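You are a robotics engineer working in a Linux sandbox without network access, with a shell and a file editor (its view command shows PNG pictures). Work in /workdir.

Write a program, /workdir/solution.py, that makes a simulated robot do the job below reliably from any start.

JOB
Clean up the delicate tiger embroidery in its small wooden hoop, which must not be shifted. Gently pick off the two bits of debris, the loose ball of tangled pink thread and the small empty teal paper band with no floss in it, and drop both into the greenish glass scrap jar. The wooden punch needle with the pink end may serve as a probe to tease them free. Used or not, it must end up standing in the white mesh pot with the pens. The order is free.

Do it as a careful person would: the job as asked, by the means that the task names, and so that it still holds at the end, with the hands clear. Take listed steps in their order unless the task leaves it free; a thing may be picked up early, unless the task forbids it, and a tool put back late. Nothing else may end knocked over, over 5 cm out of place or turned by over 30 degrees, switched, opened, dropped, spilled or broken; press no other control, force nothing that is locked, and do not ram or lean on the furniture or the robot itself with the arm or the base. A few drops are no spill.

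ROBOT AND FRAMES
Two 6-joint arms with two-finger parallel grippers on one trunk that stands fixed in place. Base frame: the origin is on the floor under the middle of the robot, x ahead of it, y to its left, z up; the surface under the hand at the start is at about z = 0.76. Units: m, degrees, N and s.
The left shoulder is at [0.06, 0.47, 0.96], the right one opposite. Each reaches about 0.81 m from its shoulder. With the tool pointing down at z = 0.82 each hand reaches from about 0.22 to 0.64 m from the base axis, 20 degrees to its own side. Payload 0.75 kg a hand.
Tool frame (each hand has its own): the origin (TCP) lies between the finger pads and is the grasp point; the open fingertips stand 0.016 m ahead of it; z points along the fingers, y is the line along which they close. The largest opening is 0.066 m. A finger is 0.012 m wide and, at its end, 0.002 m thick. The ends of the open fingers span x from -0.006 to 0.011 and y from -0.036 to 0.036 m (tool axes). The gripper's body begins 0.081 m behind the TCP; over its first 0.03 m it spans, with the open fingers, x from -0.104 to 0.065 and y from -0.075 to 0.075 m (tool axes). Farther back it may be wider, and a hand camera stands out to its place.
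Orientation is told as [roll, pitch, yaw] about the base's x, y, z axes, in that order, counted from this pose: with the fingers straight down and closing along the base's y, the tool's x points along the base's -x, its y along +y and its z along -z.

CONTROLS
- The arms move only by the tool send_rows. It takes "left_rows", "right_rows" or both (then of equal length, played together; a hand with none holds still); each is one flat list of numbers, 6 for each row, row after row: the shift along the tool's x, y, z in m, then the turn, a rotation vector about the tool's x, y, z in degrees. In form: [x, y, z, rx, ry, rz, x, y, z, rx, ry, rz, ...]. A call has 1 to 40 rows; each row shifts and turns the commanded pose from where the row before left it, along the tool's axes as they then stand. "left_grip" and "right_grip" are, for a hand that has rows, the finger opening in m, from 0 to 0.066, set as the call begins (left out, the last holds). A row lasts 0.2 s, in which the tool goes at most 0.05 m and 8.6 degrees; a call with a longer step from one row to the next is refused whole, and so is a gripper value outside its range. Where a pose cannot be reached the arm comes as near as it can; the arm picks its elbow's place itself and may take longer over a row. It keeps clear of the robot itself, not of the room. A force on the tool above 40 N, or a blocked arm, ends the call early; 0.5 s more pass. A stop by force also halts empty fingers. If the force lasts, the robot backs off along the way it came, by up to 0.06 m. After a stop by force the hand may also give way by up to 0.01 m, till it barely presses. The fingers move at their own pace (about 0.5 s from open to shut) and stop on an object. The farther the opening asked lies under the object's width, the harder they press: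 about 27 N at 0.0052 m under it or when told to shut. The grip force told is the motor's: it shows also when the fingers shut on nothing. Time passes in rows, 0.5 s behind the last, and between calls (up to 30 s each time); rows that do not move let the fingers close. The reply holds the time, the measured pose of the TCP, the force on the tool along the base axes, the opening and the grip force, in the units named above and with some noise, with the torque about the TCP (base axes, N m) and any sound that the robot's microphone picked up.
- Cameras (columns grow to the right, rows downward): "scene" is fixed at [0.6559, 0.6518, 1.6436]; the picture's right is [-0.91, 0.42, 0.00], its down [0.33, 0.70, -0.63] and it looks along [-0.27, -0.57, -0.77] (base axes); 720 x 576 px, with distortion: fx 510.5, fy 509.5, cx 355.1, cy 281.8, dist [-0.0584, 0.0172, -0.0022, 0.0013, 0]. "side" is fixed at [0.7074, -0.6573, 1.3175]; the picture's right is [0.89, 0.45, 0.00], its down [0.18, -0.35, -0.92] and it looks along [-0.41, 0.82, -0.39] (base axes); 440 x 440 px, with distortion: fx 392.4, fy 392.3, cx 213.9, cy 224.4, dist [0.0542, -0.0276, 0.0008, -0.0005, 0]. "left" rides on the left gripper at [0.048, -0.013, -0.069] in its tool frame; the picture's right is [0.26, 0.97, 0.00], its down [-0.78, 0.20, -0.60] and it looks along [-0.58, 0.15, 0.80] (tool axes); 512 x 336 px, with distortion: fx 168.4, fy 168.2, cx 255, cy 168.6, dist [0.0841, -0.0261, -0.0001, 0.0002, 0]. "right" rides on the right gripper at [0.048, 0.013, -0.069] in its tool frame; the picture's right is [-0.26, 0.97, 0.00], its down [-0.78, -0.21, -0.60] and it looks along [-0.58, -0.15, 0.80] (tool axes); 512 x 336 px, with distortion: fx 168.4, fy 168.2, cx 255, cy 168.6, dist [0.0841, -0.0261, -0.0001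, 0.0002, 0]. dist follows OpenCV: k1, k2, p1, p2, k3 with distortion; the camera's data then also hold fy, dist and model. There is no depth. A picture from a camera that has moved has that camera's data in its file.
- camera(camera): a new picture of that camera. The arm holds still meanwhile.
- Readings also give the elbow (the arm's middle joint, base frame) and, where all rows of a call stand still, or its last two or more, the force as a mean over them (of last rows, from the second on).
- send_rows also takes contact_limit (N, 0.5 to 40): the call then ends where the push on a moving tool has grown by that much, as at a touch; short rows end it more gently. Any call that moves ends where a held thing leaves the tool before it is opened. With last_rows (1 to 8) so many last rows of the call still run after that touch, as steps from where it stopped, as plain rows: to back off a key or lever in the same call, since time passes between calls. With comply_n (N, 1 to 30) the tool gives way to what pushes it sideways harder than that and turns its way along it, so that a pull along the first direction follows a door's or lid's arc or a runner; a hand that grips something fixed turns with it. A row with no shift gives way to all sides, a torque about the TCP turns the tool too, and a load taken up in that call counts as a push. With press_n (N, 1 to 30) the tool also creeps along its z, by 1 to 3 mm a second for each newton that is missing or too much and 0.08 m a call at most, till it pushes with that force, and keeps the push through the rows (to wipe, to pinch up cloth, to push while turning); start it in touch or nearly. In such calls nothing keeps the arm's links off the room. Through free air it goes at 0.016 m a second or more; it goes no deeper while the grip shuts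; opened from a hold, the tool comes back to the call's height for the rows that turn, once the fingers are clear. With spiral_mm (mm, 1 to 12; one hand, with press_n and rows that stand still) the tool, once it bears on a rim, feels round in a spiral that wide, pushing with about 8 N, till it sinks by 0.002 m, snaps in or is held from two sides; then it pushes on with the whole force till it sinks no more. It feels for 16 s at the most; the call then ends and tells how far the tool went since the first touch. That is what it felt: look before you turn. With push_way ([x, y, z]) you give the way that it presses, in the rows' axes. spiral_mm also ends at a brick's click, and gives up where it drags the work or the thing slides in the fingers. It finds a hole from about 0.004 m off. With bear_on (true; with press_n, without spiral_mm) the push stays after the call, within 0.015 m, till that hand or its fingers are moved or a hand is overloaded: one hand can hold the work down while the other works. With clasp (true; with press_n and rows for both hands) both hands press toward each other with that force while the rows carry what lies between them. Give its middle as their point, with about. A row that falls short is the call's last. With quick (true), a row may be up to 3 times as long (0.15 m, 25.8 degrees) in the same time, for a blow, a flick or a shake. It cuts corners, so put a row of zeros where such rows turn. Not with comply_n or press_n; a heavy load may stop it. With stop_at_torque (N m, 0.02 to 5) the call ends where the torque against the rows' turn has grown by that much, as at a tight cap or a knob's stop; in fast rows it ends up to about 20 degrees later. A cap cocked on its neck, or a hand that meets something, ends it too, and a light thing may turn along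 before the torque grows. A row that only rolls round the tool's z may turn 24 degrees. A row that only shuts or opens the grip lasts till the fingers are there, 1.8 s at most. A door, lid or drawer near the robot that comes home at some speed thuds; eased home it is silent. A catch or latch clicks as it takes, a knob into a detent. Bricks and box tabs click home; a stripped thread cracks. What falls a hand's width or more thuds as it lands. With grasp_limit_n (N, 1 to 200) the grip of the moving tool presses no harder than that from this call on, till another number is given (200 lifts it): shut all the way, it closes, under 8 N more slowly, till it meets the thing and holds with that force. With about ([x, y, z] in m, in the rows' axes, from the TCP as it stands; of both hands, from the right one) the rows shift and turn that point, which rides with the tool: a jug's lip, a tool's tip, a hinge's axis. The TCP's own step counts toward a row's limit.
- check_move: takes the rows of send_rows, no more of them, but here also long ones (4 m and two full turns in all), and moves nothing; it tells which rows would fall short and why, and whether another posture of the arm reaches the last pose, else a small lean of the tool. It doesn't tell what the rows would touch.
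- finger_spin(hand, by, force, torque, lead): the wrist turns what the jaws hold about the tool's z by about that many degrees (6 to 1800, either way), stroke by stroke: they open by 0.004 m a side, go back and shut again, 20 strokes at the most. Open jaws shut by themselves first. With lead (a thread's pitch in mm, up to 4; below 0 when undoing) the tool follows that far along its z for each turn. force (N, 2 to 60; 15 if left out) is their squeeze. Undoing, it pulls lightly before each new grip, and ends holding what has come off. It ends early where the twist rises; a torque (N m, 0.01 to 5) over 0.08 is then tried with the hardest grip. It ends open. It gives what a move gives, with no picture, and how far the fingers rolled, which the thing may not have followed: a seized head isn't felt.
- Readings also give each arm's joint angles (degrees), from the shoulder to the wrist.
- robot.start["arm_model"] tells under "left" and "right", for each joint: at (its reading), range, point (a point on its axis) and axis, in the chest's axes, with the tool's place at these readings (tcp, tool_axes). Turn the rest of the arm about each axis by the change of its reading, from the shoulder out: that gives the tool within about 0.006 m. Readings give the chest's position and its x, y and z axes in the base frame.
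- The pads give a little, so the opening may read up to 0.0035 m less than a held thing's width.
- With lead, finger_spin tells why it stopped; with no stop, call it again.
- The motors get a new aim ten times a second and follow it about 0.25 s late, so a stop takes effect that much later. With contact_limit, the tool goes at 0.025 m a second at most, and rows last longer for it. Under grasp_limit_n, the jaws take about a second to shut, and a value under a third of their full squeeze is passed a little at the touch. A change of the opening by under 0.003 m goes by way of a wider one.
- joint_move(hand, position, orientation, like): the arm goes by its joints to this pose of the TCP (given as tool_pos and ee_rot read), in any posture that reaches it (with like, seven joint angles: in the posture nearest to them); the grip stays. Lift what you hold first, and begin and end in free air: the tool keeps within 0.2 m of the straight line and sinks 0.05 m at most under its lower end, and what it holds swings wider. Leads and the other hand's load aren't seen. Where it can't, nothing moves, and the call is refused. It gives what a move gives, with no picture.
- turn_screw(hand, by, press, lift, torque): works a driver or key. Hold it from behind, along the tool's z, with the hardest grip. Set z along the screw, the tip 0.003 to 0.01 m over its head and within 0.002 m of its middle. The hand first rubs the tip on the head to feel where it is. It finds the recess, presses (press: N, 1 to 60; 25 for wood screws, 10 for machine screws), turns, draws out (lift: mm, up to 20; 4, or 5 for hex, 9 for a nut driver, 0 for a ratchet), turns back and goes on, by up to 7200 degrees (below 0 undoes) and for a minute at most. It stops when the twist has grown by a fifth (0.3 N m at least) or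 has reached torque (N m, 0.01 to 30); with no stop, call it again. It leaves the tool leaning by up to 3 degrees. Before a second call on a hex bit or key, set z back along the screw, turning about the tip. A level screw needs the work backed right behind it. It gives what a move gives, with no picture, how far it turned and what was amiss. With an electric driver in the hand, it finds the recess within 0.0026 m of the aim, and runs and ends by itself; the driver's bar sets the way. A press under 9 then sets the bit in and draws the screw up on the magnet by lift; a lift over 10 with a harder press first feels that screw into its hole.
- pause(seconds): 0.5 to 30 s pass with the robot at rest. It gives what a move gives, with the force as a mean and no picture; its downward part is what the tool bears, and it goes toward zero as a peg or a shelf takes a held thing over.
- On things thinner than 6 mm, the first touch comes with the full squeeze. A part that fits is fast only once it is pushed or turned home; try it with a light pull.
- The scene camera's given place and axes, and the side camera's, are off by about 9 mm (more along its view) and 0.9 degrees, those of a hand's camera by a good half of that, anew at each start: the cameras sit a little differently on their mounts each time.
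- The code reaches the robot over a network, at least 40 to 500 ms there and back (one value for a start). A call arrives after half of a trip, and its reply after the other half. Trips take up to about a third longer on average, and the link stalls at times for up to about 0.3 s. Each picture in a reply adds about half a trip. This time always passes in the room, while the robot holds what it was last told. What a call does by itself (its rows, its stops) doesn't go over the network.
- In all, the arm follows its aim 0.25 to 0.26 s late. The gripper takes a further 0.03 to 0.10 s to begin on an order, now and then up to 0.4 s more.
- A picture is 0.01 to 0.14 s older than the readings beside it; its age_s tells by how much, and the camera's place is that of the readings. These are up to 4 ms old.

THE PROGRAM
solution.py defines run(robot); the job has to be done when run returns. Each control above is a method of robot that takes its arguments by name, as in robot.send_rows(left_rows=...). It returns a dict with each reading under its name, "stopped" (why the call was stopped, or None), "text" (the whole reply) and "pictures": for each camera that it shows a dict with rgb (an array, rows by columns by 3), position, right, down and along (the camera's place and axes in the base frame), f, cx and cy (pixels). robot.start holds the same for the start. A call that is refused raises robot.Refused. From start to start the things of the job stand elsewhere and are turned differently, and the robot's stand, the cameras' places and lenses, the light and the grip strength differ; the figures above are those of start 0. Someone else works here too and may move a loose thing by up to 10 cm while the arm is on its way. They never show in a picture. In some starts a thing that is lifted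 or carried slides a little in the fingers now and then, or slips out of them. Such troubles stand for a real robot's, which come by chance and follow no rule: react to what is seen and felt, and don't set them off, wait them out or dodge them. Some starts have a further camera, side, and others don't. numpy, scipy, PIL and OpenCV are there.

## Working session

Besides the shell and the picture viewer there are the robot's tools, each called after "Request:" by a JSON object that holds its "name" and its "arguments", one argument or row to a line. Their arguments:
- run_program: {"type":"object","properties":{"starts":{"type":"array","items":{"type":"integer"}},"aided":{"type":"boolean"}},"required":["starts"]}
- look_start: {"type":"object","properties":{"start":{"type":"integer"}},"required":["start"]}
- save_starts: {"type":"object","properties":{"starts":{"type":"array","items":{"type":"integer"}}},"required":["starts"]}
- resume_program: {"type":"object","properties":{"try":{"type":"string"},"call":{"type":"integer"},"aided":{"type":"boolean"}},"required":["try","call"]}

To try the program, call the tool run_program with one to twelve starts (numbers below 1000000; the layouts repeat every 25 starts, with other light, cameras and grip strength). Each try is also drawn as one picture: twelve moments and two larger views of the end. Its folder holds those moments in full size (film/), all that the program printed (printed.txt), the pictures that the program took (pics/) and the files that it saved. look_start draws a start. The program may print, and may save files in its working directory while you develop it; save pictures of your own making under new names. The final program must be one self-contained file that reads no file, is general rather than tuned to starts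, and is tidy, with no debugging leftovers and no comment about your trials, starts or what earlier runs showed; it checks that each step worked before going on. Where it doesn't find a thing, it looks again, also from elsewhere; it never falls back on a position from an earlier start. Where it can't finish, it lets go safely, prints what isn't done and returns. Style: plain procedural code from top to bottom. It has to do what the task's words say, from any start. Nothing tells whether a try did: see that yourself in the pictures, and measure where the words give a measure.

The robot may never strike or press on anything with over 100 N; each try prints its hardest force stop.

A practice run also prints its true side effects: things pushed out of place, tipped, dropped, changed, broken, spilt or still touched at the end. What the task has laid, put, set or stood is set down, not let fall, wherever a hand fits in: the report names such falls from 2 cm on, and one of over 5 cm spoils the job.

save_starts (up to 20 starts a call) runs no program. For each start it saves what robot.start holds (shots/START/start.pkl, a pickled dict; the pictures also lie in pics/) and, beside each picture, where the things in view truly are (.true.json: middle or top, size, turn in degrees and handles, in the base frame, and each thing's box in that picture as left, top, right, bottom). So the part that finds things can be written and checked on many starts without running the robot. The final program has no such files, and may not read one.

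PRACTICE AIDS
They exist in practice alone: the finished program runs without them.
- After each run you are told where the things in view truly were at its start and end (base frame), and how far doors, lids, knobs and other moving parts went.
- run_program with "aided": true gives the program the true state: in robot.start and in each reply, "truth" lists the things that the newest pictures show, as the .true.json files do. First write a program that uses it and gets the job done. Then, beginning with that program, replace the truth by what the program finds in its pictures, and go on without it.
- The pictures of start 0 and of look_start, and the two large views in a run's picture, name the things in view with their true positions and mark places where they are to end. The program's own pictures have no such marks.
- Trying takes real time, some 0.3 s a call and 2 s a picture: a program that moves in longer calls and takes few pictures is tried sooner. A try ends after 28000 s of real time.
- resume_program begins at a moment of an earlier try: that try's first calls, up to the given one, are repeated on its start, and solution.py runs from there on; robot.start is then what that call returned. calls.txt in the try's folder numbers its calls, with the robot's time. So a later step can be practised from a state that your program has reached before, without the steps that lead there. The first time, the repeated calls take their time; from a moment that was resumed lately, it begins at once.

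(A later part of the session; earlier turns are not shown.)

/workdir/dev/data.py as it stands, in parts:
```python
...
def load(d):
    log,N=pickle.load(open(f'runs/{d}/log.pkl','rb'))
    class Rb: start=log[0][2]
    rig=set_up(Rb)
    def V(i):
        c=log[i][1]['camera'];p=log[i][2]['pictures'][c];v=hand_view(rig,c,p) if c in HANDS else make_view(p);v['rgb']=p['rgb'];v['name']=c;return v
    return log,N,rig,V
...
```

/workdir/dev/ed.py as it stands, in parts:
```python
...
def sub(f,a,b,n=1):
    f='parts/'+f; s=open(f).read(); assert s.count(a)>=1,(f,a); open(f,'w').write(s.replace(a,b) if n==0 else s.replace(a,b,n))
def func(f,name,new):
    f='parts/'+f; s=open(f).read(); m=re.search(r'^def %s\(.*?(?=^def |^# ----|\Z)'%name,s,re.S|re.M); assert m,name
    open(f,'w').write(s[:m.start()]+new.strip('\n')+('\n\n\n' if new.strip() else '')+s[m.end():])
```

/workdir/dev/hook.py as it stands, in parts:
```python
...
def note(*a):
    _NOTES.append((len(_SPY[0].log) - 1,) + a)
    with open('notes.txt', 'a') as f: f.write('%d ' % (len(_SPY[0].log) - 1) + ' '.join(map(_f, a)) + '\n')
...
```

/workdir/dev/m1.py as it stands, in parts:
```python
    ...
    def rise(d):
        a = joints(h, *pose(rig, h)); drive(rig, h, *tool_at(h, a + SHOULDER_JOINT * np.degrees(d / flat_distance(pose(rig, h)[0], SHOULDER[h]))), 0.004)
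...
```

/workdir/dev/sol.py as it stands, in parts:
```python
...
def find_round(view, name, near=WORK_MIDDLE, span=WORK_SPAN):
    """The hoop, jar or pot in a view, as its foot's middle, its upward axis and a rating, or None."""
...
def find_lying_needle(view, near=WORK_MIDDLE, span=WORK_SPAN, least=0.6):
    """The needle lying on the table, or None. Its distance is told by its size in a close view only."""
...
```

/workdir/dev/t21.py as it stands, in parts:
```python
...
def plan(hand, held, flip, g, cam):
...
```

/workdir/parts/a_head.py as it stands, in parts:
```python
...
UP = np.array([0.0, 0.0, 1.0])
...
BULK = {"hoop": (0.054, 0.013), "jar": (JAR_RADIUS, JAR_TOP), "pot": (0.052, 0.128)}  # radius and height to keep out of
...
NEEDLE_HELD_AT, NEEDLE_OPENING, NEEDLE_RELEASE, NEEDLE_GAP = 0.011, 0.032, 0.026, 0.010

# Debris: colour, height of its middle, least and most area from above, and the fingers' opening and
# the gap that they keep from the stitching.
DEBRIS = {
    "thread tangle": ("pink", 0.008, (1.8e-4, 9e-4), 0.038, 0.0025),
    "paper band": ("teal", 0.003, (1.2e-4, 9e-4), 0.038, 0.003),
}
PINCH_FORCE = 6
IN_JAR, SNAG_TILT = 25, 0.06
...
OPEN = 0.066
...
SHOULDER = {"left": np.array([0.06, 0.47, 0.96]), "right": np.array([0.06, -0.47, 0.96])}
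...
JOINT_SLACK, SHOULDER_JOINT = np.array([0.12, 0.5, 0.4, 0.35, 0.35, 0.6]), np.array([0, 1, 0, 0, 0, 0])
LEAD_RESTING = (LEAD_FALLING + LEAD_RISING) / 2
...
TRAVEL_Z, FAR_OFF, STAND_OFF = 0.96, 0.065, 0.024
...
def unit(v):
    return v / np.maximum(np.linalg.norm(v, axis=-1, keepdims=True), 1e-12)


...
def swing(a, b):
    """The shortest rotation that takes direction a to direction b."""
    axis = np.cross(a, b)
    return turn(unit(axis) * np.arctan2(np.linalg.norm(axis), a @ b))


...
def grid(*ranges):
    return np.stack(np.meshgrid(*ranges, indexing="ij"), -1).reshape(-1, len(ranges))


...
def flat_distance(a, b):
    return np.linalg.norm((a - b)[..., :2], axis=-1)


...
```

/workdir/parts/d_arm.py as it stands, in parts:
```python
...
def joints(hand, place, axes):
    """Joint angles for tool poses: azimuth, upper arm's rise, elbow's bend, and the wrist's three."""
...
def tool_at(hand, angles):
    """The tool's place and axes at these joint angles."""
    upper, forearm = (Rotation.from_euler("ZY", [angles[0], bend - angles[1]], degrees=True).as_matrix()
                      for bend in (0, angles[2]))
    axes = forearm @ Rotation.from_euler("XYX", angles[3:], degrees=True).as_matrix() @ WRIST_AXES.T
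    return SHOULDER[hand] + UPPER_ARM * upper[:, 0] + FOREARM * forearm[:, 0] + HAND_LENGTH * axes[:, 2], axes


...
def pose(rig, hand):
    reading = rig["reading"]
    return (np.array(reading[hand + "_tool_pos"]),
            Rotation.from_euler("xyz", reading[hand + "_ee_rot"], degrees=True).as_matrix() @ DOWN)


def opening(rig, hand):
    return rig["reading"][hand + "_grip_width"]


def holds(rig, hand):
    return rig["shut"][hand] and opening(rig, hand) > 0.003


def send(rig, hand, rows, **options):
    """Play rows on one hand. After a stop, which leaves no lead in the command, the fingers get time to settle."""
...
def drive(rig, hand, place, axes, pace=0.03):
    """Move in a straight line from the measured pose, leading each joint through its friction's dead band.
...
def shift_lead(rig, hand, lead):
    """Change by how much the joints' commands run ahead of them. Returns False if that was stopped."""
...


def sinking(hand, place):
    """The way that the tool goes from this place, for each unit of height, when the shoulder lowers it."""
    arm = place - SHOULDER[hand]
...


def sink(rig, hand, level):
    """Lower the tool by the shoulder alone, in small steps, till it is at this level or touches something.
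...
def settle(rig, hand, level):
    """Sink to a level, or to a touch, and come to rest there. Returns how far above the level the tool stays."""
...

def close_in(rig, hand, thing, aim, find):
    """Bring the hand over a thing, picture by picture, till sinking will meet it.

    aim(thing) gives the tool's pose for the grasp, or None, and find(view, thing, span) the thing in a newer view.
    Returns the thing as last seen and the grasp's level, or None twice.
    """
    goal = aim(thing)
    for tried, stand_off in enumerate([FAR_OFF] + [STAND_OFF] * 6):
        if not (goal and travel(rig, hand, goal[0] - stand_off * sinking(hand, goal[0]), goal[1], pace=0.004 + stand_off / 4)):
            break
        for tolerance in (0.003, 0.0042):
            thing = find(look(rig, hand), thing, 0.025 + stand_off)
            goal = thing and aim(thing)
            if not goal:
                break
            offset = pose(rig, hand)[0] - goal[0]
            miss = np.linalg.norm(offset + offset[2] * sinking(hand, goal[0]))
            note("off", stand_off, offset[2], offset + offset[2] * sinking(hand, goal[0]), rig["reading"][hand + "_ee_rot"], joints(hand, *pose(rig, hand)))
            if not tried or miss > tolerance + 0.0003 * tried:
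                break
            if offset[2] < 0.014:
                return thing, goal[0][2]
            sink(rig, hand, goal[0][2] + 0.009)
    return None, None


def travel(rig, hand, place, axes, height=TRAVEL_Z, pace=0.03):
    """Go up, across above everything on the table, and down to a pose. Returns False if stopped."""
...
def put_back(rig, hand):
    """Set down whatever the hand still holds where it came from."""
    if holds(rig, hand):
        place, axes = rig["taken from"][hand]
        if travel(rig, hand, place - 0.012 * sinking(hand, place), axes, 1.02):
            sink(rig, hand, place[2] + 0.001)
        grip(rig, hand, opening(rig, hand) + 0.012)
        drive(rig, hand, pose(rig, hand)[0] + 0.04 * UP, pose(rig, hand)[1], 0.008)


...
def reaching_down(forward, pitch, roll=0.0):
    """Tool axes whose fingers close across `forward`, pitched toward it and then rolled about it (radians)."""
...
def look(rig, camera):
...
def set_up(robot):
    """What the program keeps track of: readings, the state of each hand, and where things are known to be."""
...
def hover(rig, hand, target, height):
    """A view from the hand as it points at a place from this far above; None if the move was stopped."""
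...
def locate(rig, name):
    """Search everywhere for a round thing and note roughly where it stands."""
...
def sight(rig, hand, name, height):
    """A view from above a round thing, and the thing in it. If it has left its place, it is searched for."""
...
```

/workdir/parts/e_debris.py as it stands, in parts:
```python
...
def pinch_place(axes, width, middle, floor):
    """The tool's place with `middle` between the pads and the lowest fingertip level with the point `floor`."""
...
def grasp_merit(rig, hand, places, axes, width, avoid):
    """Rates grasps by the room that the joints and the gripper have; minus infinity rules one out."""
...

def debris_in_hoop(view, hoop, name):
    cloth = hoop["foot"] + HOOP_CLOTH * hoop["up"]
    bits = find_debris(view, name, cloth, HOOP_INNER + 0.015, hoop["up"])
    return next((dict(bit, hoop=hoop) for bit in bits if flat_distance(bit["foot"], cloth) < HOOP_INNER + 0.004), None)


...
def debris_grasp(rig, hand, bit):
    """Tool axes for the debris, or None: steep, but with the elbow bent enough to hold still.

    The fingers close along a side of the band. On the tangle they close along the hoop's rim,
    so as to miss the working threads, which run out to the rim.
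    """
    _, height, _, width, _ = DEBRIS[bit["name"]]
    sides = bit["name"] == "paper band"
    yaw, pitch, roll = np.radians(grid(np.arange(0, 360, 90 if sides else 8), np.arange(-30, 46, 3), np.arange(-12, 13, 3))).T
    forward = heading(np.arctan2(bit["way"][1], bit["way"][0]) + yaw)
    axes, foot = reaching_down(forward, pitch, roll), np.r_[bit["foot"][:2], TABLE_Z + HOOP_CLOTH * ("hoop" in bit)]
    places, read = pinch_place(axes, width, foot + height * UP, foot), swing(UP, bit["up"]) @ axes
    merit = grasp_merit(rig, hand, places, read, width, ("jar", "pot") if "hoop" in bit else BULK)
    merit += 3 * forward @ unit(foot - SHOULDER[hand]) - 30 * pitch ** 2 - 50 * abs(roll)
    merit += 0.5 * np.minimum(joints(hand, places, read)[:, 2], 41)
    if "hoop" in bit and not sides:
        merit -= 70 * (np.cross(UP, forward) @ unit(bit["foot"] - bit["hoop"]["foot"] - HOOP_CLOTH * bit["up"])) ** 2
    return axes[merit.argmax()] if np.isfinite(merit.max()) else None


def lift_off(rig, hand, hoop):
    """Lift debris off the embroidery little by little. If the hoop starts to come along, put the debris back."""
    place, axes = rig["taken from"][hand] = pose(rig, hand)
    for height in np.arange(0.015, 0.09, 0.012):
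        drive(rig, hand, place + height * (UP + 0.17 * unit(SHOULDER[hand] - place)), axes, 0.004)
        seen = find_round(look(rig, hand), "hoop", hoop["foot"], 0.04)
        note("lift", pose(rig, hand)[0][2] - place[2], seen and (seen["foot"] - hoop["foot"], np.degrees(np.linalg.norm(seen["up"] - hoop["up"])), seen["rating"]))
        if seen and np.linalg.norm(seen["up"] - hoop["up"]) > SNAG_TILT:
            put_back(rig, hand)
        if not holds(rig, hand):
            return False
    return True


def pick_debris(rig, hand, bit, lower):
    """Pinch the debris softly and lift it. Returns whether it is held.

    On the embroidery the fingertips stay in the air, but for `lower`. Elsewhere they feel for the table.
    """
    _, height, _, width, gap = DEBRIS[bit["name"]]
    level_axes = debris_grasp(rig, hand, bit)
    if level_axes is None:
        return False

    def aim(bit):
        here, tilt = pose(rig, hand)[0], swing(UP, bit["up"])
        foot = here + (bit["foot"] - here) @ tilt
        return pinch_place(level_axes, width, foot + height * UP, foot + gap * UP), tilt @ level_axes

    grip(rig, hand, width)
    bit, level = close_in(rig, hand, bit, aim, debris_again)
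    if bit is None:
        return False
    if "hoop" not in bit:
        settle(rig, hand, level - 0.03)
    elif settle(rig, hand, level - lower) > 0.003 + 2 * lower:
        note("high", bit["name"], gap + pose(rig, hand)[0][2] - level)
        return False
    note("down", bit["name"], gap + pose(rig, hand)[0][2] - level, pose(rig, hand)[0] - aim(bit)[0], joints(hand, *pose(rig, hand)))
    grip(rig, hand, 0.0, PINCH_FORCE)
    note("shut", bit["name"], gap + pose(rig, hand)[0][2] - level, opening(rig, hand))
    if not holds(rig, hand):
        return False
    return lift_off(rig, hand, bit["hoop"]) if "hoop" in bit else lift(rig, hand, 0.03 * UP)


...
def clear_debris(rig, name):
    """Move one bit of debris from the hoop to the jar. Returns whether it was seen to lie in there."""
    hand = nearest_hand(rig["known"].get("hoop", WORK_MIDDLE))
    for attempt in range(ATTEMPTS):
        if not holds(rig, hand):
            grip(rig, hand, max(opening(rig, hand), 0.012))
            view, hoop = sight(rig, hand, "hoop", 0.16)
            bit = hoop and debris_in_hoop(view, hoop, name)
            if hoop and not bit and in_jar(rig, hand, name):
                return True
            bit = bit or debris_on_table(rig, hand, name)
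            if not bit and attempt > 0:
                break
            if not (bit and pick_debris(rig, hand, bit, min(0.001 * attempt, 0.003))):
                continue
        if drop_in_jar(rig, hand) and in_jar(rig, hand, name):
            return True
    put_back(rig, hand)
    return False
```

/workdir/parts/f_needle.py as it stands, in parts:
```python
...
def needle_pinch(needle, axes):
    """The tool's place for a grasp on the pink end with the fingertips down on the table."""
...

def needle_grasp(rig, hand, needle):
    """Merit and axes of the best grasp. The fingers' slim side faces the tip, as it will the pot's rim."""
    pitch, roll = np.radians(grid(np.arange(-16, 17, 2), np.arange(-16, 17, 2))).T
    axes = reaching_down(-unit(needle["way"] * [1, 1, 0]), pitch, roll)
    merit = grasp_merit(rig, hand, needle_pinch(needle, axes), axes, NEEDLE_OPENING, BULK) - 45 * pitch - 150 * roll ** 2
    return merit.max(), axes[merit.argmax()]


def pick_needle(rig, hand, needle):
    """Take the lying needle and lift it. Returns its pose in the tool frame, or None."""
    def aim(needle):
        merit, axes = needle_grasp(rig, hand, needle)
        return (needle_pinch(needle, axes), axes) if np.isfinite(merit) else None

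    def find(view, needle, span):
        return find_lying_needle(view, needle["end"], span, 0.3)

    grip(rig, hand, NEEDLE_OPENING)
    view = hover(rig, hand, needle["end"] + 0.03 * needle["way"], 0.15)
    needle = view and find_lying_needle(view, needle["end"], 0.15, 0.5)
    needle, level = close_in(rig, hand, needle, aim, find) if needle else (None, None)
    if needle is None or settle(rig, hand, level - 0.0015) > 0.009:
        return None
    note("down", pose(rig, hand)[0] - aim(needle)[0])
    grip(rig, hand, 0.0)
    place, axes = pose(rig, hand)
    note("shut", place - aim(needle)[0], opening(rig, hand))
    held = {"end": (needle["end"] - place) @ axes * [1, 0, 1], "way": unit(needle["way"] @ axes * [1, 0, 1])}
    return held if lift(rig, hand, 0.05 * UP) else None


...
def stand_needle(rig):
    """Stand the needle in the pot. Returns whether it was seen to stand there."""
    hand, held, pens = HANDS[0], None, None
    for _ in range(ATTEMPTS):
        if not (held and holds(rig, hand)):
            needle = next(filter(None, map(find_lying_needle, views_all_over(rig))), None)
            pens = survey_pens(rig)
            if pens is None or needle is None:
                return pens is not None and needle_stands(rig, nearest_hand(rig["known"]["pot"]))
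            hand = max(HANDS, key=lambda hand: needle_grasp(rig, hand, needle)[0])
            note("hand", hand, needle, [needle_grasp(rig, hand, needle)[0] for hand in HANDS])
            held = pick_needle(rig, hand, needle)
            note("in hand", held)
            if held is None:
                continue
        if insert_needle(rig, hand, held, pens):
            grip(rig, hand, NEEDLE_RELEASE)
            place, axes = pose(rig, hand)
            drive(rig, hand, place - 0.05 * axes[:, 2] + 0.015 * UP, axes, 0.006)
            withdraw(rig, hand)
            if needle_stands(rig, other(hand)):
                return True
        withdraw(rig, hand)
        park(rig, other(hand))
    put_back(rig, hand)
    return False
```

View /workdir/out/a.png

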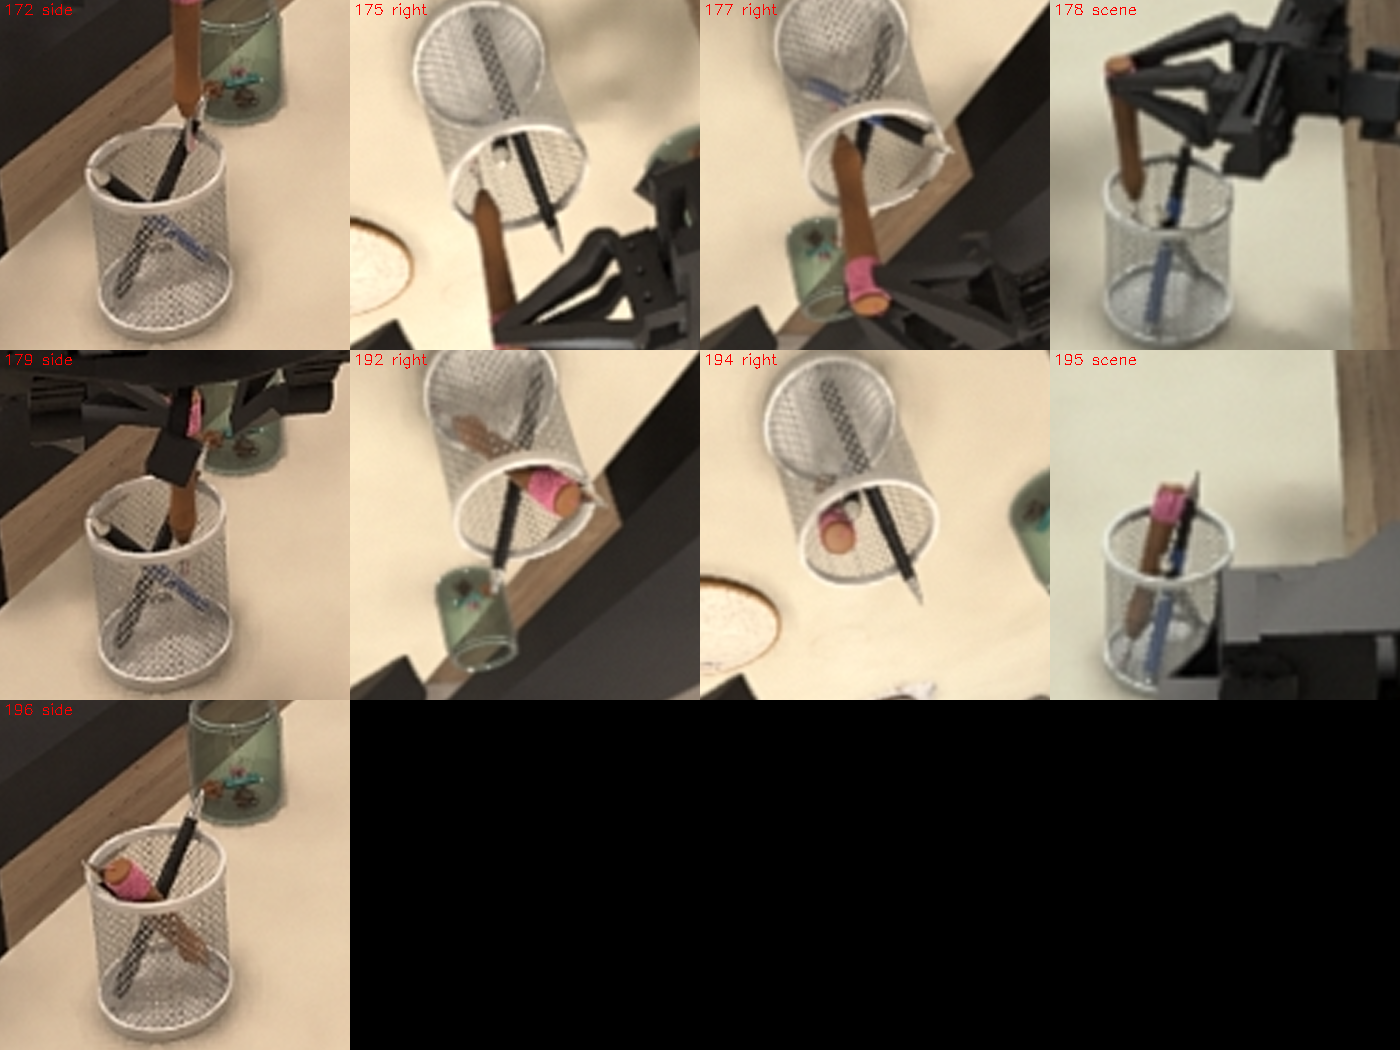

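```bash
cd /workdir && cat > /tmp/e6.py <<'E'
import sys; sys.path.insert(0,'dev')
from ed import *
sub('a_head.py','''# Debris: colour, height of its middle, least and most area from above, and the fingers' opening and
# the gap that they keep from the stitching.''','''# Debris: colour, height of its middle, least and most area from above, and the opening to which the fingers
# close while it lies on the embroidery. Squeezed there, the soft tangle would press on the stitches.''')
sub('a_head.py','0.038, 0.0025),','0.021),')
sub('a_head.py','0.038, 0.003),','0.0),')
sub('a_head.py','PINCH_FORCE = 6','PINCH_OPENING, PINCH_GAP, PINCH_FORCE, FULL_FORCE = 0.038, 0.0027, 6, 200')
func('d_arm.py','grip','''
def grip(rig, hand, width, force=None):
    """Open the fingers, or close them with this force. All joints are eased, so the tool neither presses nor sinks."""
    shift_lead(rig, hand, LEAD_RESTING)
    rig["shut"][hand] = force is not None
    send(rig, hand, np.zeros((2, 6)), grasp_limit_n=force or FULL_FORCE, **{hand + "_grip": float(min(width, OPEN))})
''')
sub('d_arm.py','def close_in(','''def rise(rig, hand, height):
    """Raise the tool by the shoulder alone, as it then does not dip first."""
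    place, axes = pose(rig, hand)
    raised = SHOULDER_JOINT * np.degrees(height / flat_distance(place, SHOULDER[hand]))
    drive(rig, hand, *tool_at(hand, joints(hand, place, axes) + raised), 0.004)


def close_in(''')
func('d_arm.py','close_in','''
def close_in(rig, hand, thing, plan, aim, find):
    """Bring the hand over a thing, picture by picture, till sinking will meet it.

    plan(thing) chooses a grasp or None, aim(thing, grasp) gives the tool's pose for it, and
    find(view, thing, span) the thing in a newer view. Returns the thing and the grasp's level, or None twice.
    """
    for tried, stand_off in enumerate([FAR_OFF] + [STAND_OFF] * 6):
        grasp = plan(thing) if tried < 2 else grasp
        if grasp is None:
            break
        place, axes = aim(thing, grasp)
        if not travel(rig, hand, place - stand_off * sinking(hand, place), axes, pace=0.004 + stand_off / 4):
            break
        for tolerance in (0.003, 0.0042):
            thing = find(look(rig, hand), thing, 0.025 + stand_off)
            if thing is None:
                return None, None
            place = aim(thing, grasp)[0]
            offset = pose(rig, hand)[0] - place
            note("off", stand_off, offset[2], offset + offset[2] * sinking(hand, place), rig["reading"][hand + "_ee_rot"], joints(hand, *pose(rig, hand)))
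            if not tried or np.linalg.norm(offset + offset[2] * sinking(hand, place)) > tolerance + 0.0003 * tried:
                break
            if offset[2] < 0.014:
                return thing, place[2]
            sink(rig, hand, place[2] + 0.009)
    return None, None
''')
func('d_arm.py','lift','''
def take(rig, hand, width, force):
    """Close the fingers, and note from where they take what they hold."""
    grip(rig, hand, width, force)
    rig["taken from"][hand] = pose(rig, hand)
''')
sub('d_arm.py','''        drive(rig, hand, pose(rig, hand)[0] + 0.04 * UP, pose(rig, hand)[1], 0.008)''','''        rise(rig, hand, 0.03)''')
sub('e_debris.py','''    _, height, _, width, _ = DEBRIS[bit["name"]]
    sides = bit["name"] == "paper band"''','''    height, width, sides = DEBRIS[bit["name"]][1], PINCH_OPENING, bit["name"] == "paper band"''')
func('e_debris.py','lift_off','''
def lift_off(rig, hand, hoop):
    """Lift debris off the embroidery little by little. If the hoop starts to come along, put the debris back."""
    place = pose(rig, hand)[0]
    for step in range(7):
        rise(rig, hand, 0.012)
        if step == 1:
            grip(rig, hand, 0.0, PINCH_FORCE)
        seen = find_round(look(rig, hand), "hoop", hoop["foot"], 0.04)
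        note("lift", pose(rig, hand)[0][2] - place[2], seen and (seen["foot"] - hoop["foot"], np.degrees(np.linalg.norm(seen["up"] - hoop["up"])), seen["rating"]), opening(rig, hand))
        if seen and np.linalg.norm(seen["up"] - hoop["up"]) > SNAG_TILT:
            put_back(rig, hand)
        if not holds(rig, hand):
            break
''')
func('e_debris.py','pick_debris','''
def pick_debris(rig, hand, bit, lower):
    """Pinch the debris softly and lift it. Returns whether it is held.

    On the embroidery the fingertips stay in the air, but for `lower`. Elsewhere they feel for the table.
    """
    _, height, _, first_pinch = DEBRIS[bit["name"]]

    def aim(bit, level_axes):
        here, tilt = pose(rig, hand)[0], swing(UP, bit["up"])
        foot = here + (bit["foot"] - here) @ tilt
        return pinch_place(level_axes, PINCH_OPENING, foot + height * UP, foot + PINCH_GAP * UP), tilt @ level_axes

    grip(rig, hand, PINCH_OPENING)
    bit, level = close_in(rig, hand, bit, lambda bit: debris_grasp(rig, hand, bit), aim, debris_again)
    if bit and "hoop" not in bit:
        settle(rig, hand, level - 0.03)
        take(rig, hand, 0.0, PINCH_FORCE)
    elif bit and settle(rig, hand, level - lower) < 0.003 + 2 * lower:
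        note("down", bit["name"], PINCH_GAP + pose(rig, hand)[0][2] - level, joints(hand, *pose(rig, hand)))
        take(rig, hand, first_pinch, PINCH_FORCE)
        note("shut", bit["name"], PINCH_GAP + pose(rig, hand)[0][2] - level, opening(rig, hand), rig["reading"][hand + "_finger_force"])
        if holds(rig, hand):
            lift_off(rig, hand, bit["hoop"])
    if not holds(rig, hand):
        grip(rig, hand, max(opening(rig, hand), 0.012))
    rise(rig, hand, 0.02)
    return holds(rig, hand)
''')
sub('e_debris.py','''            grip(rig, hand, max(opening(rig, hand), 0.012))
            view, hoop''','''            view, hoop''')
func('f_needle.py','needle_grasp','''
def needle_grasp(rig, hand, needle):
    """Axes (or None) and merit of the best grasp. The fingers' slim side faces the tip, as it will the pot's rim."""
    pitch, roll = np.radians(grid(np.arange(-16, 17, 2), np.arange(-16, 17, 2))).T
    axes = reaching_down(-unit(needle["way"] * [1, 1, 0]), pitch, roll)
    merit = grasp_merit(rig, hand, needle_pinch(needle, axes), axes, NEEDLE_OPENING, BULK) - 45 * pitch - 150 * roll ** 2
    return axes[merit.argmax()] if np.isfinite(merit.max()) else None, merit.max()
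''')
sub('f_needle.py','needle_grasp(rig, hand, needle)[0]','needle_grasp(rig, hand, needle)[1]',0)
func('f_needle.py','pick_needle','''
def pick_needle(rig, hand, needle):
    """Take the lying needle and lift it. Returns its pose in the tool frame, or None."""
    grip(rig, hand, NEEDLE_OPENING)
    view = hover(rig, hand, needle["end"] + 0.03 * needle["way"], 0.15)
    needle = view and find_lying_needle(view, needle["end"], 0.15, 0.5)
    if needle is None:
        return None
    needle, level = close_in(rig, hand, needle, lambda needle: needle_grasp(rig, hand, needle)[0],
                             lambda needle, axes: (needle_pinch(needle, axes), axes),
                             lambda view, needle, span: find_lying_needle(view, needle["end"], span, 0.3))
    if needle and settle(rig, hand, level - 0.0015) < 0.009:
        take(rig, hand, 0.0, FULL_FORCE)
    place, axes = pose(rig, hand)
    note("shut", needle and place - needle_pinch(needle, axes), opening(rig, hand))
    rise(rig, hand, 0.04)
    if not holds(rig, hand):
        return None
    return {"end": (needle["end"] - place) @ axes * [1, 0, 1], "way": unit(needle["way"] @ axes * [1, 0, 1])}
''')
E
python3 /tmp/e6.py; cat > dev/m2.py <<'E'
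def run(robot):
    rig = set_up(robot); h = "left"; name = "thread tangle"
    def tr():
        r = robot.camera(camera="left"); T = r['truth']
        g = lambda n: [t for t in T if t['name'] == n and t['centre'][0] > .6]
        return [t['centre'] for t in g(name) + g('tiger embroidery hoop')], max([t['top_z'] for t in g('parked thread')] + [0])
    locate(rig, "hoop")
    for k in range(4):
        view, hoop = sight(rig, h, "hoop", 0.16); bit = hoop and debris_in_hoop(view, hoop, name)
        if not bit: break
        ok = pick_debris(rig, h, bit, 0); note('T', k, ok, tr())
        if ok:
            place, axes = rig["taken from"][h]
            travel(rig, h, place - 0.02 * sinking(h, place), axes, .8); sink(rig, h, place[2] + 0.005); grip(rig, h, .038); rise(rig, h, .02)
            note('B', k, tr())
E
sh dev/build.sh dev dev/m2.py; cat > dev/rep2.py <<'E'
import sys,glob,pickle,numpy as np
for f in sorted(glob.glob('runs/%s*/log.pkl'%sys.argv[1])):
    log,N=pickle.load(open(f,'rb')); o=[]
    for n in N:
        if n[1]=='shut': o.append('| gap %.1f w %.1f F %.1f'%(n[3]*1e3,n[4]*1e3,n[5]))
        if n[1]=='touch': o.append('touch')
        if n[1] in 'TB':
            c,top=n[-1];o.append('%s%s %s top %d'%(n[1],'' if n[1]=='B' or n[3] else '-FAIL',' '.join('%d,%d'%(p[0]*1e3+.5,p[1]*1e3+.5) for p in (c[-1:] if n[1]=='T' else c[:1])),top*1e3-772.5))
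    print(f[9:-8],*o)
E
```

```text
(no output)
```

Request:
{"name": "run_program", "arguments": {
  "starts": [10,21,9,22,17,3],
  "aided": true
}}

```text
start 10: the program ran to its end; ended at 261 s after 200 calls; force stops 0; side effects: none; picture: runs/039_start10/film.png
truly, at the start (base frame, m): thread tangle middle [0.654, 0.37, 0.781], turned 67.0 degrees; scrap jar middle [0.468, 0.221, 0.803], turned 10.0 degrees; empty skein band middle [0.646, 0.33, 0.775], turned -90.0 degrees; punch needle middle [0.414, 0.02, 0.769], turned -90.0 degrees; pen pot middle [0.35, -0.1, 0.809], turned -90.0 degrees; tiger embroidery hoop middle [0.664, 0.352, 0.767], turned -90.0 degrees; pen middle [0.343, -0.09, 0.823], turned 71.0 degrees; pen middle [0.35, -0.107, 0.823], turned -109.0 degrees; thread tangle middle [0.457, 0.234, 0.772], turned 10.0 degrees; thread tangle middle [0.485, 0.224, 0.772], turned 10.0 degrees; parked thread middle [0.645, 0.399, 0.773]; linen cloth middle [0.636, 0.384, 0.764]; parked thread middle [0.695, 0.331, 0.772]; practice hoop middle [0.59, -0.048, 0.765], turned -70.0 degrees; butter floss skein middle [0.692, 0.504, 0.766], turned -90.0 degrees; hoop thumb screw middle [0.721, 0.376, 0.769], turned to -0.0 degrees (shut -360.0, open 360.0)
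truly, at the end (base frame, m): thread tangle middle [0.666, 0.362, 0.784], turned -24.0 degrees; scrap jar middle [0.468, 0.221, 0.803], turned 10.0 degrees; empty skein band middle [0.654, 0.336, 0.775], turned -89.0 degrees; punch needle middle [0.414, 0.02, 0.769], turned -90.0 degrees; pen pot middle [0.35, -0.1, 0.809], turned -90.0 degrees; tiger embroidery hoop middle [0.671, 0.356, 0.767], turned -91.0 degrees; parked thread middle [0.652, 0.389, 0.776]; parked thread middle [0.685, 0.394, 0.779]; parked thread middle [0.646, 0.391, 0.773]; parked thread middle [0.668, 0.401, 0.773]; parked thread middle [0.714, 0.364, 0.774]; parked thread middle [0.651, 0.4, 0.772]; linen cloth middle [0.644, 0.389, 0.764]; parked thread middle [0.702, 0.321, 0.77]; parked thread middle [0.612, 0.373, 0.771]; hoop thumb screw middle [0.729, 0.379, 0.769], turned to -1.0 degrees (shut -360.0, open 360.0)
truly, parts that move: hoop thumb screw turns from -360 (shut) to 360 (open) degrees: -0 at the start, -1 to -0 on the way, -1 at the end; winder crank turns from 0 (shut) to 360 (open) degrees: 0 at the start, 0 to 0 on the way, 0 at the end; winder chuck turns from 0 (shut) to 360 (open) degrees: 0 at the start, 0 to 0 on the way, 0 at the end
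  STOP 28 stopped in row 3 (left hand): the held thing left the tool; the commanded pose is now the measured one
  STOP 66 stopped in row 2 (left hand): the held thing left the tool; the commanded pose is now the measured one

start 21: the program ran to its end; ended at 195 s after 150 calls; force stops 0; side effects: none; picture: runs/039_start21/film.png
truly, at the start (base frame, m): thread tangle middle [0.654, 0.32, 0.781], turned 67.0 degrees; scrap jar middle [0.396, 0.175, 0.803], turned -12.0 degrees; empty skein band middle [0.646, 0.28, 0.775], turned -90.0 degrees; punch needle middle [0.414, -0.03, 0.769], turned -90.0 degrees; pen pot middle [0.35, -0.15, 0.809], turned -90.0 degrees; tiger embroidery hoop middle [0.664, 0.302, 0.767], turned -90.0 degrees; pen middle [0.343, -0.14, 0.823], turned 71.0 degrees; pen middle [0.35, -0.157, 0.823], turned -109.0 degrees; thread tangle middle [0.413, 0.172, 0.772], turned -12.0 degrees; thread tangle middle [0.391, 0.191, 0.772], turned -12.0 degrees; practice hoop middle [0.59, -0.098, 0.765], turned -70.0 degrees; floss cone middle [0.565, -0.27, 0.824], turned -90.0 degrees
truly, at the end (base frame, m): thread tangle middle [0.651, 0.317, 0.781], turned 56.0 degrees; scrap jar middle [0.396, 0.175, 0.803], turned -12.0 degrees; empty skein band middle [0.647, 0.28, 0.775], turned -90.0 degrees; punch needle middle [0.414, -0.03, 0.769], turned -90.0 degrees; pen pot middle [0.35, -0.15, 0.809], turned -90.0 degrees; tiger embroidery hoop middle [0.665, 0.302, 0.767], turned -91.0 degrees; parked thread middle [0.645, 0.335, 0.776]; parked thread middle [0.636, 0.335, 0.772]; parked thread middle [0.651, 0.346, 0.771]; parked thread middle [0.638, 0.344, 0.775]; parked thread middle [0.635,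 0.346, 0.773]; linen cloth middle [0.638, 0.335, 0.764]; parked thread middle [0.696, 0.28, 0.772]; parked thread middle [0.696, 0.267, 0.77]; parked thread middle [0.606, 0.319, 0.771]; hoop thumb screw middle [0.723, 0.325, 0.769], turned to 0.0 degrees (shut -360.0, open 360.0)
truly, parts that move: winder crank turns from 0 (shut) to 360 (open) degrees: 0 at the start, 0 to 0 on the way, 0 at the end; winder chuck turns from 0 (shut) to 360 (open) degrees: 0 at the start, 0 to 0 on the way, 0 at the end; hoop thumb screw turns from -360 (shut) to 360 (open) degrees: -0 at the start, -0 to -0 on the way, 0 at the end
  STOP 57 stopped in row 2 (left hand): the held thing left the tool; the commanded pose is now the measured one

start 9: the program ran to its end; ended at 333 s after 252 calls; force stops 1, the hardest at 40 N; side effects: none; picture: runs/039_start9/film.png
truly, at the start (base frame, m): thread tangle middle [0.654, 0.37, 0.781], turned 67.0 degrees; scrap jar middle [0.394, 0.164, 0.803], turned 82.0 degrees; empty skein band middle [0.646, 0.329, 0.775], turned -90.0 degrees; punch needle middle [0.414, 0.02, 0.769], turned -90.0 degrees; pen pot middle [0.35, -0.1, 0.809], turned -90.0 degrees; tiger embroidery hoop middle [0.664, 0.351, 0.767], turned -90.0 degrees; pen middle [0.343, -0.09, 0.823], turned 71.0 degrees; pen middle [0.35, -0.107, 0.823], turned -109.0 degrees; thread tangle middle [0.396, 0.181, 0.772], turned 82.0 degrees; thread tangle middle [0.378, 0.158, 0.772], turned 82.0 degrees; parked thread middle [0.642, 0.395, 0.773]; linen cloth middle [0.636, 0.384, 0.764]; parked thread middle [0.645, 0.398, 0.773]; floss cone middle [0.565, -0.22, 0.824], turned -90.0 degrees; practice hoop middle [0.59, -0.048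, 0.765], turned -70.0 degrees; parked thread middle [0.695, 0.331, 0.772]
truly, at the end (base frame, m): thread tangle middle [0.652, 0.364, 0.781], turned 58.0 degrees; scrap jar middle [0.394, 0.164, 0.803], turned 82.0 degrees; empty skein band middle [0.644, 0.33, 0.775], turned -91.0 degrees; punch needle middle [0.414, 0.02, 0.769], turned -90.0 degrees; pen pot middle [0.35, -0.1, 0.809], turned -90.0 degrees; tiger embroidery hoop middle [0.662, 0.351, 0.767], turned -91.0 degrees; parked thread middle [0.652, 0.384, 0.779]; parked thread middle [0.662, 0.39, 0.778]; parked thread middle [0.642, 0.384, 0.776]; parked thread middle [0.636, 0.386, 0.779]; parked thread middle [0.639, 0.395, 0.772]; linen cloth middle [0.635, 0.384, 0.764]; parked thread middle [0.686, 0.32, 0.771]; parked thread middle [0.603, 0.368, 0.771]; parked thread middle [0.693, 0.317, 0.77]; hoop thumb screw middle [0.72, 0.374, 0.769], turned to 0.0 degrees (shut -360.0, open 360.0)
truly, parts that move: winder crank turns from 0 (shut) to 360 (open) degrees: 0 at the start, 0 to 0 on the way, 0 at the end; winder chuck turns from 0 (shut) to 360 (open) degrees: 0 at the start, 0 to 0 on the way, 0 at the end; hoop thumb screw turns from -360 (shut) to 360 (open) degrees: -0 at the start, -0 to -0 on the way, 0 at the end
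  STOP 37 stopped in row 6 (left hand): the held thing left the tool; the commanded pose is now the measured one
  STOP 96 stopped in row 2 (left hand): the held thing left the tool; the commanded pose is now the measured one
  STOP 165 stopped in row 6 (left hand): the force on the tool passed its limit at 40 N (the readings are from after the

start 22: the program ran to its end; ended at 323 s after 237 calls; force stops 0; side effects: none; picture: runs/039_start22/film.png
truly, at the start (base frame, m): thread tangle middle [0.654, 0.37, 0.781], turned 67.0 degrees; scrap jar middle [0.498, 0.15, 0.803], turned 82.0 degrees; empty skein band middle [0.646, 0.329, 0.775], turned -90.0 degrees; punch needle middle [0.414, 0.02, 0.769], turned -90.0 degrees; pen pot middle [0.35, -0.1, 0.809], turned -90.0 degrees; tiger embroidery hoop middle [0.664, 0.351, 0.767], turned -90.0 degrees; pen middle [0.343, -0.09, 0.823], turned 71.0 degrees; pen middle [0.35, -0.107, 0.823], turned -109.0 degrees; thread tangle middle [0.482, 0.143, 0.772], turned 82.0 degrees; thread tangle middle [0.5, 0.167, 0.772], turned 82.0 degrees; linen cloth middle [0.636, 0.384, 0.764]; practice hoop middle [0.59, -0.048, 0.765], turned -70.0 degrees; floss cone middle [0.565, -0.22, 0.824], turned -90.0 degrees
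truly, at the end (base frame, m): thread tangle middle [0.649, 0.369, 0.781], turned 54.0 degrees; scrap jar middle [0.498, 0.15, 0.803], turned 82.0 degrees; empty skein band middle [0.646, 0.329, 0.775], turned -90.0 degrees; punch needle middle [0.414, 0.02, 0.769], turned -90.0 degrees; pen pot middle [0.35, -0.1, 0.809], turned -90.0 degrees; tiger embroidery hoop middle [0.664, 0.351, 0.767], turned -90.0 degrees; parked thread middle [0.642, 0.384, 0.775]; parked thread middle [0.641, 0.399, 0.779]; parked thread middle [0.638, 0.388, 0.771]; parked thread middle [0.655, 0.397, 0.772]; parked thread middle [0.629, 0.389, 0.775]; linen cloth middle [0.636, 0.384, 0.764]; parked thread middle [0.695, 0.33, 0.772]; parked thread middle [0.604, 0.368, 0.771]; parked thread middle [0.694, 0.316, 0.77]; hoop thumb screw middle [0.721, 0.375, 0.769], turned to 0.0 degrees (shut -360.0, open 360.0)
truly, parts that move: winder crank turns from 0 (shut) to 360 (open) degrees: 0 at the start, 0 to 0 on the way, 0 at the end; winder chuck turns from 0 (shut) to 360 (open) degrees: 0 at the start, 0 to 0 on the way, 0 at the end; hoop thumb screw turns from -360 (shut) to 360 (open) degrees: -0 at the start, -0 to -0 on the way, 0 at the end
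  STOP 27 stopped in row 1 (left hand): the held thing left the tool; the commanded pose is now the measured one
  STOP 86 stopped in row 1 (left hand): the held thing left the tool; the commanded pose is now the measured one
  STOP 145 stopped in row 2 (left hand): the held thing left the tool; the commanded pose is now the measured one
  STOP 202 stopped in row 2 (left hand): the held thing left the tool; the commanded pose is now the measured one
  STOP 204 stopped in row 1 (left hand): the held thing left the tool; the commanded pose is now the measured one

start 17: the program ran to its end; ended at 403 s after 252 calls; force stops 0; side effects: none; picture: runs/039_start17/film.png
truly, at the start (base frame, m): thread tangle middle [0.654, 0.32, 0.781], turned 67.0 degrees; scrap jar middle [0.381, 0.154, 0.803], turned -118.0 degrees; empty skein band middle [0.646, 0.28, 0.775], turned -90.0 degrees; punch needle middle [0.414, -0.03, 0.769], turned -90.0 degrees; pen pot middle [0.35, -0.15, 0.809], turned -90.0 degrees; tiger embroidery hoop middle [0.664, 0.302, 0.767], turned -90.0 degrees; pen middle [0.343, -0.14, 0.823], turned 71.0 degrees; pen middle [0.35, -0.157, 0.823], turned -109.0 degrees; thread tangle middle [0.398, 0.155, 0.772], turned -118.0 degrees; thread tangle middle [0.373, 0.139, 0.772], turned -118.0 degrees; practice hoop middle [0.59, -0.098, 0.765], turned -70.0 degrees; floss cone middle [0.565, -0.27, 0.824], turned -90.0 degrees; linen cloth middle [0.636, 0.334, 0.764]
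truly, at the end (base frame, m): thread tangle middle [0.652, 0.32, 0.781], turned 54.0 degrees; scrap jar middle [0.381, 0.154, 0.803], turned -118.0 degrees; empty skein band middle [0.646, 0.28, 0.775], turned -90.0 degrees; punch needle middle [0.414, -0.03, 0.769], turned -90.0 degrees; pen pot middle [0.35, -0.15, 0.809], turned -90.0 degrees; tiger embroidery hoop middle [0.664, 0.302, 0.767], turned -90.0 degrees; parked thread middle [0.644, 0.335, 0.776]; parked thread middle [0.644, 0.346, 0.776]; parked thread middle [0.638, 0.337, 0.772]; parked thread middle [0.66, 0.347, 0.772]; parked thread middle [0.645, 0.346, 0.772]; linen cloth middle [0.636, 0.334, 0.764]; parked thread middle [0.604, 0.318, 0.771]; parked thread middle [0.695, 0.281, 0.772]; hoop thumb screw middle [0.721, 0.326, 0.769], turned to 0.0 degrees (shut -360.0, open 360.0); flame floss skein middle [0.756, 0.309, 0.768], turned -90.0 degrees
truly, parts that move: winder crank turns from 0 (shut) to 360 (open) degrees: 0 at the start, 0 to 0 on the way, 0 at the end; winder chuck turns from 0 (shut) to 360 (open) degrees: 0 at the start, 0 to 0 on the way, 0 at the end; hoop thumb screw turns from -360 (shut) to 360 (open) degrees: -0 at the start, -0 to -0 on the way, 0 at the end
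  STOP 26 stopped in row 2 (left hand): the held thing left the tool; the commanded pose is now the measured one
  STOP 84 stopped in row 2 (left hand): the held thing left the tool; the commanded pose is now the measured one
  STOP 154 stopped in row 2 (left hand): the held thing left the tool; the commanded pose is now the measured one
  STOP 156 stopped in row 2 (left hand): the held thing left the tool; the commanded pose is now the measured one
  STOP 217 stopped in row 2 (left hand): the held thing left the tool; the commanded pose is now the measured one

start 3: the program ran to its end; ended at 314 s after 243 calls; force stops 0; side effects: none; picture: runs/039_start3/film.png
truly, at the start (base frame, m): thread tangle middle [0.654, 0.37, 0.781], turned 67.0 degrees; scrap jar middle [0.367, 0.117, 0.803], turned -32.0 degrees; empty skein band middle [0.646, 0.33, 0.775], turned -90.0 degrees; punch needle middle [0.414, 0.02, 0.769], turned -90.0 degrees; pen pot middle [0.35, -0.1, 0.809], turned -90.0 degrees; tiger embroidery hoop middle [0.664, 0.352, 0.767], turned -90.0 degrees; pen middle [0.343, -0.09, 0.823], turned 71.0 degrees; pen middle [0.35, -0.107, 0.823], turned -109.0 degrees; thread tangle middle [0.381, 0.108, 0.772], turned -32.0 degrees; thread tangle middle [0.367, 0.134, 0.772], turned -32.0 degrees; linen cloth middle [0.636, 0.384, 0.764]; practice hoop middle [0.59, -0.048, 0.765], turned -70.0 degrees; floss cone middle [0.565, -0.22, 0.824], turned -90.0 degrees; hoop thumb screw middle [0.721, 0.376, 0.769], turned to -0.0 degrees (shut -360.0, open 360.0)
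truly, at the end (base frame, m): thread tangle middle [0.65, 0.369, 0.781], turned 55.0 degrees; scrap jar middle [0.367, 0.117, 0.803], turned -32.0 degrees; empty skein band middle [0.645, 0.329, 0.775], turned -91.0 degrees; punch needle middle [0.414, 0.02, 0.769], turned -90.0 degrees; pen pot middle [0.35, -0.1, 0.809], turned -90.0 degrees; tiger embroidery hoop middle [0.663, 0.351, 0.767], turned -90.0 degrees; parked thread middle [0.643, 0.384, 0.776]; parked thread middle [0.641, 0.387, 0.772]; parked thread middle [0.645, 0.395, 0.773]; parked thread middle [0.66, 0.396, 0.772]; parked thread middle [0.64, 0.396, 0.773]; linen cloth middle [0.636, 0.384, 0.764]; parked thread middle [0.604, 0.368, 0.771]; parked thread middle [0.695, 0.33, 0.772]; parked thread middle [0.695, 0.317, 0.77]; hoop thumb screw middle [0.721, 0.375, 0.769], turned to -0.0 degrees (shut -360.0, open 360.0)
truly, parts that move: hoop thumb screw turns from -360 (shut) to 360 (open) degrees: -0 at the start, -0 to -0 on the way, -0 at the end; winder crank turns from 0 (shut) to 360 (open) degrees: 0 at the start, 0 to 0 on the way, 0 at the end; winder chuck turns from 0 (shut) to 360 (open) degrees: 0 at the start, 0 to 0 on the way, 0 at the end
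  STOP 33 stopped in row 2 (left hand): the held thing left the tool; the commanded pose is now the measured one
  STOP 91 stopped in row 2 (left hand): the held thing left the tool; the commanded pose is now the measured one
  STOP 150 stopped in row 2 (left hand): the held thing left the tool; the commanded pose is now the measured one
```

```bash
cd /workdir && python3 dev/rep2.py 039
```

```text
start10 | gap 4.0 w 22.5 F 2.2 T-FAIL 664,351 top 9 | gap 0.5 w 21.6 F 1.7 T 668,353 top 9 B 658,361 top 9 | gap 3.4 w 24.1 F 0.0 T-FAIL 672,356 top 9 | gap 0.8 w 20.1 F 2.3 T 671,356 top 16 B 666,362 top 16
start17 | gap 2.9 w 21.1 F 1.5 T 664,302 top 9 B 652,320 top 9 | gap 5.7 w 20.9 F 1.5 T 664,302 top 12 B 652,322 top 13 | gap 3.1 w 23.9 F 2.6 T 663,302 top 12 B 655,323 top 12 | gap 2.2 w 21.3 F 1.4 T 664,302 top 12 B 652,320 top 12
start21 T-FAIL 664,302 top 10 | gap 1.0 w 21.0 F 1.1 T 665,302 top 12 B 651,317 top 12 T-FAIL 665,302 top 12 T-FAIL 665,302 top 12
start22 | gap 4.1 w 21.2 F 3.1 T 664,351 top 9 B 652,370 top 10 | gap 2.6 w 20.9 F 4.2 T 664,351 top 10 B 651,369 top 11 | gap 4.3 w 21.6 F 0.9 T 664,351 top 11 B 650,369 top 12 | gap 2.8 w 21.0 F 0.9 T 664,351 top 18 B 649,369 top 17
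start3 | gap 4.1 w 25.2 F 0.2 T 664,352 top 9 B 651,369 top 11 | gap 1.9 w 21.1 F 1.2 T 664,352 top 10 B 650,369 top 12 | gap 2.9 w 21.4 F 0.9 T 663,351 top 10 B 650,369 top 12 | gap 4.7 w 21.6 F 1.5 T 663,351 top 12 B 650,369 top 12
start9 | gap 3.1 w 22.9 F 6.0 T 664,351 top 9 B 653,369 top 9 | gap 3.2 w 20.0 F 0.8 T 664,351 top 9 B 651,369 top 11 | gap 0.2 w 21.5 F 1.3 T 662,351 top 21 B 650,366 top 18 | gap 1.7 w 21.5 F 1.6 T 662,351 top 19 B 652,364 top 19
```

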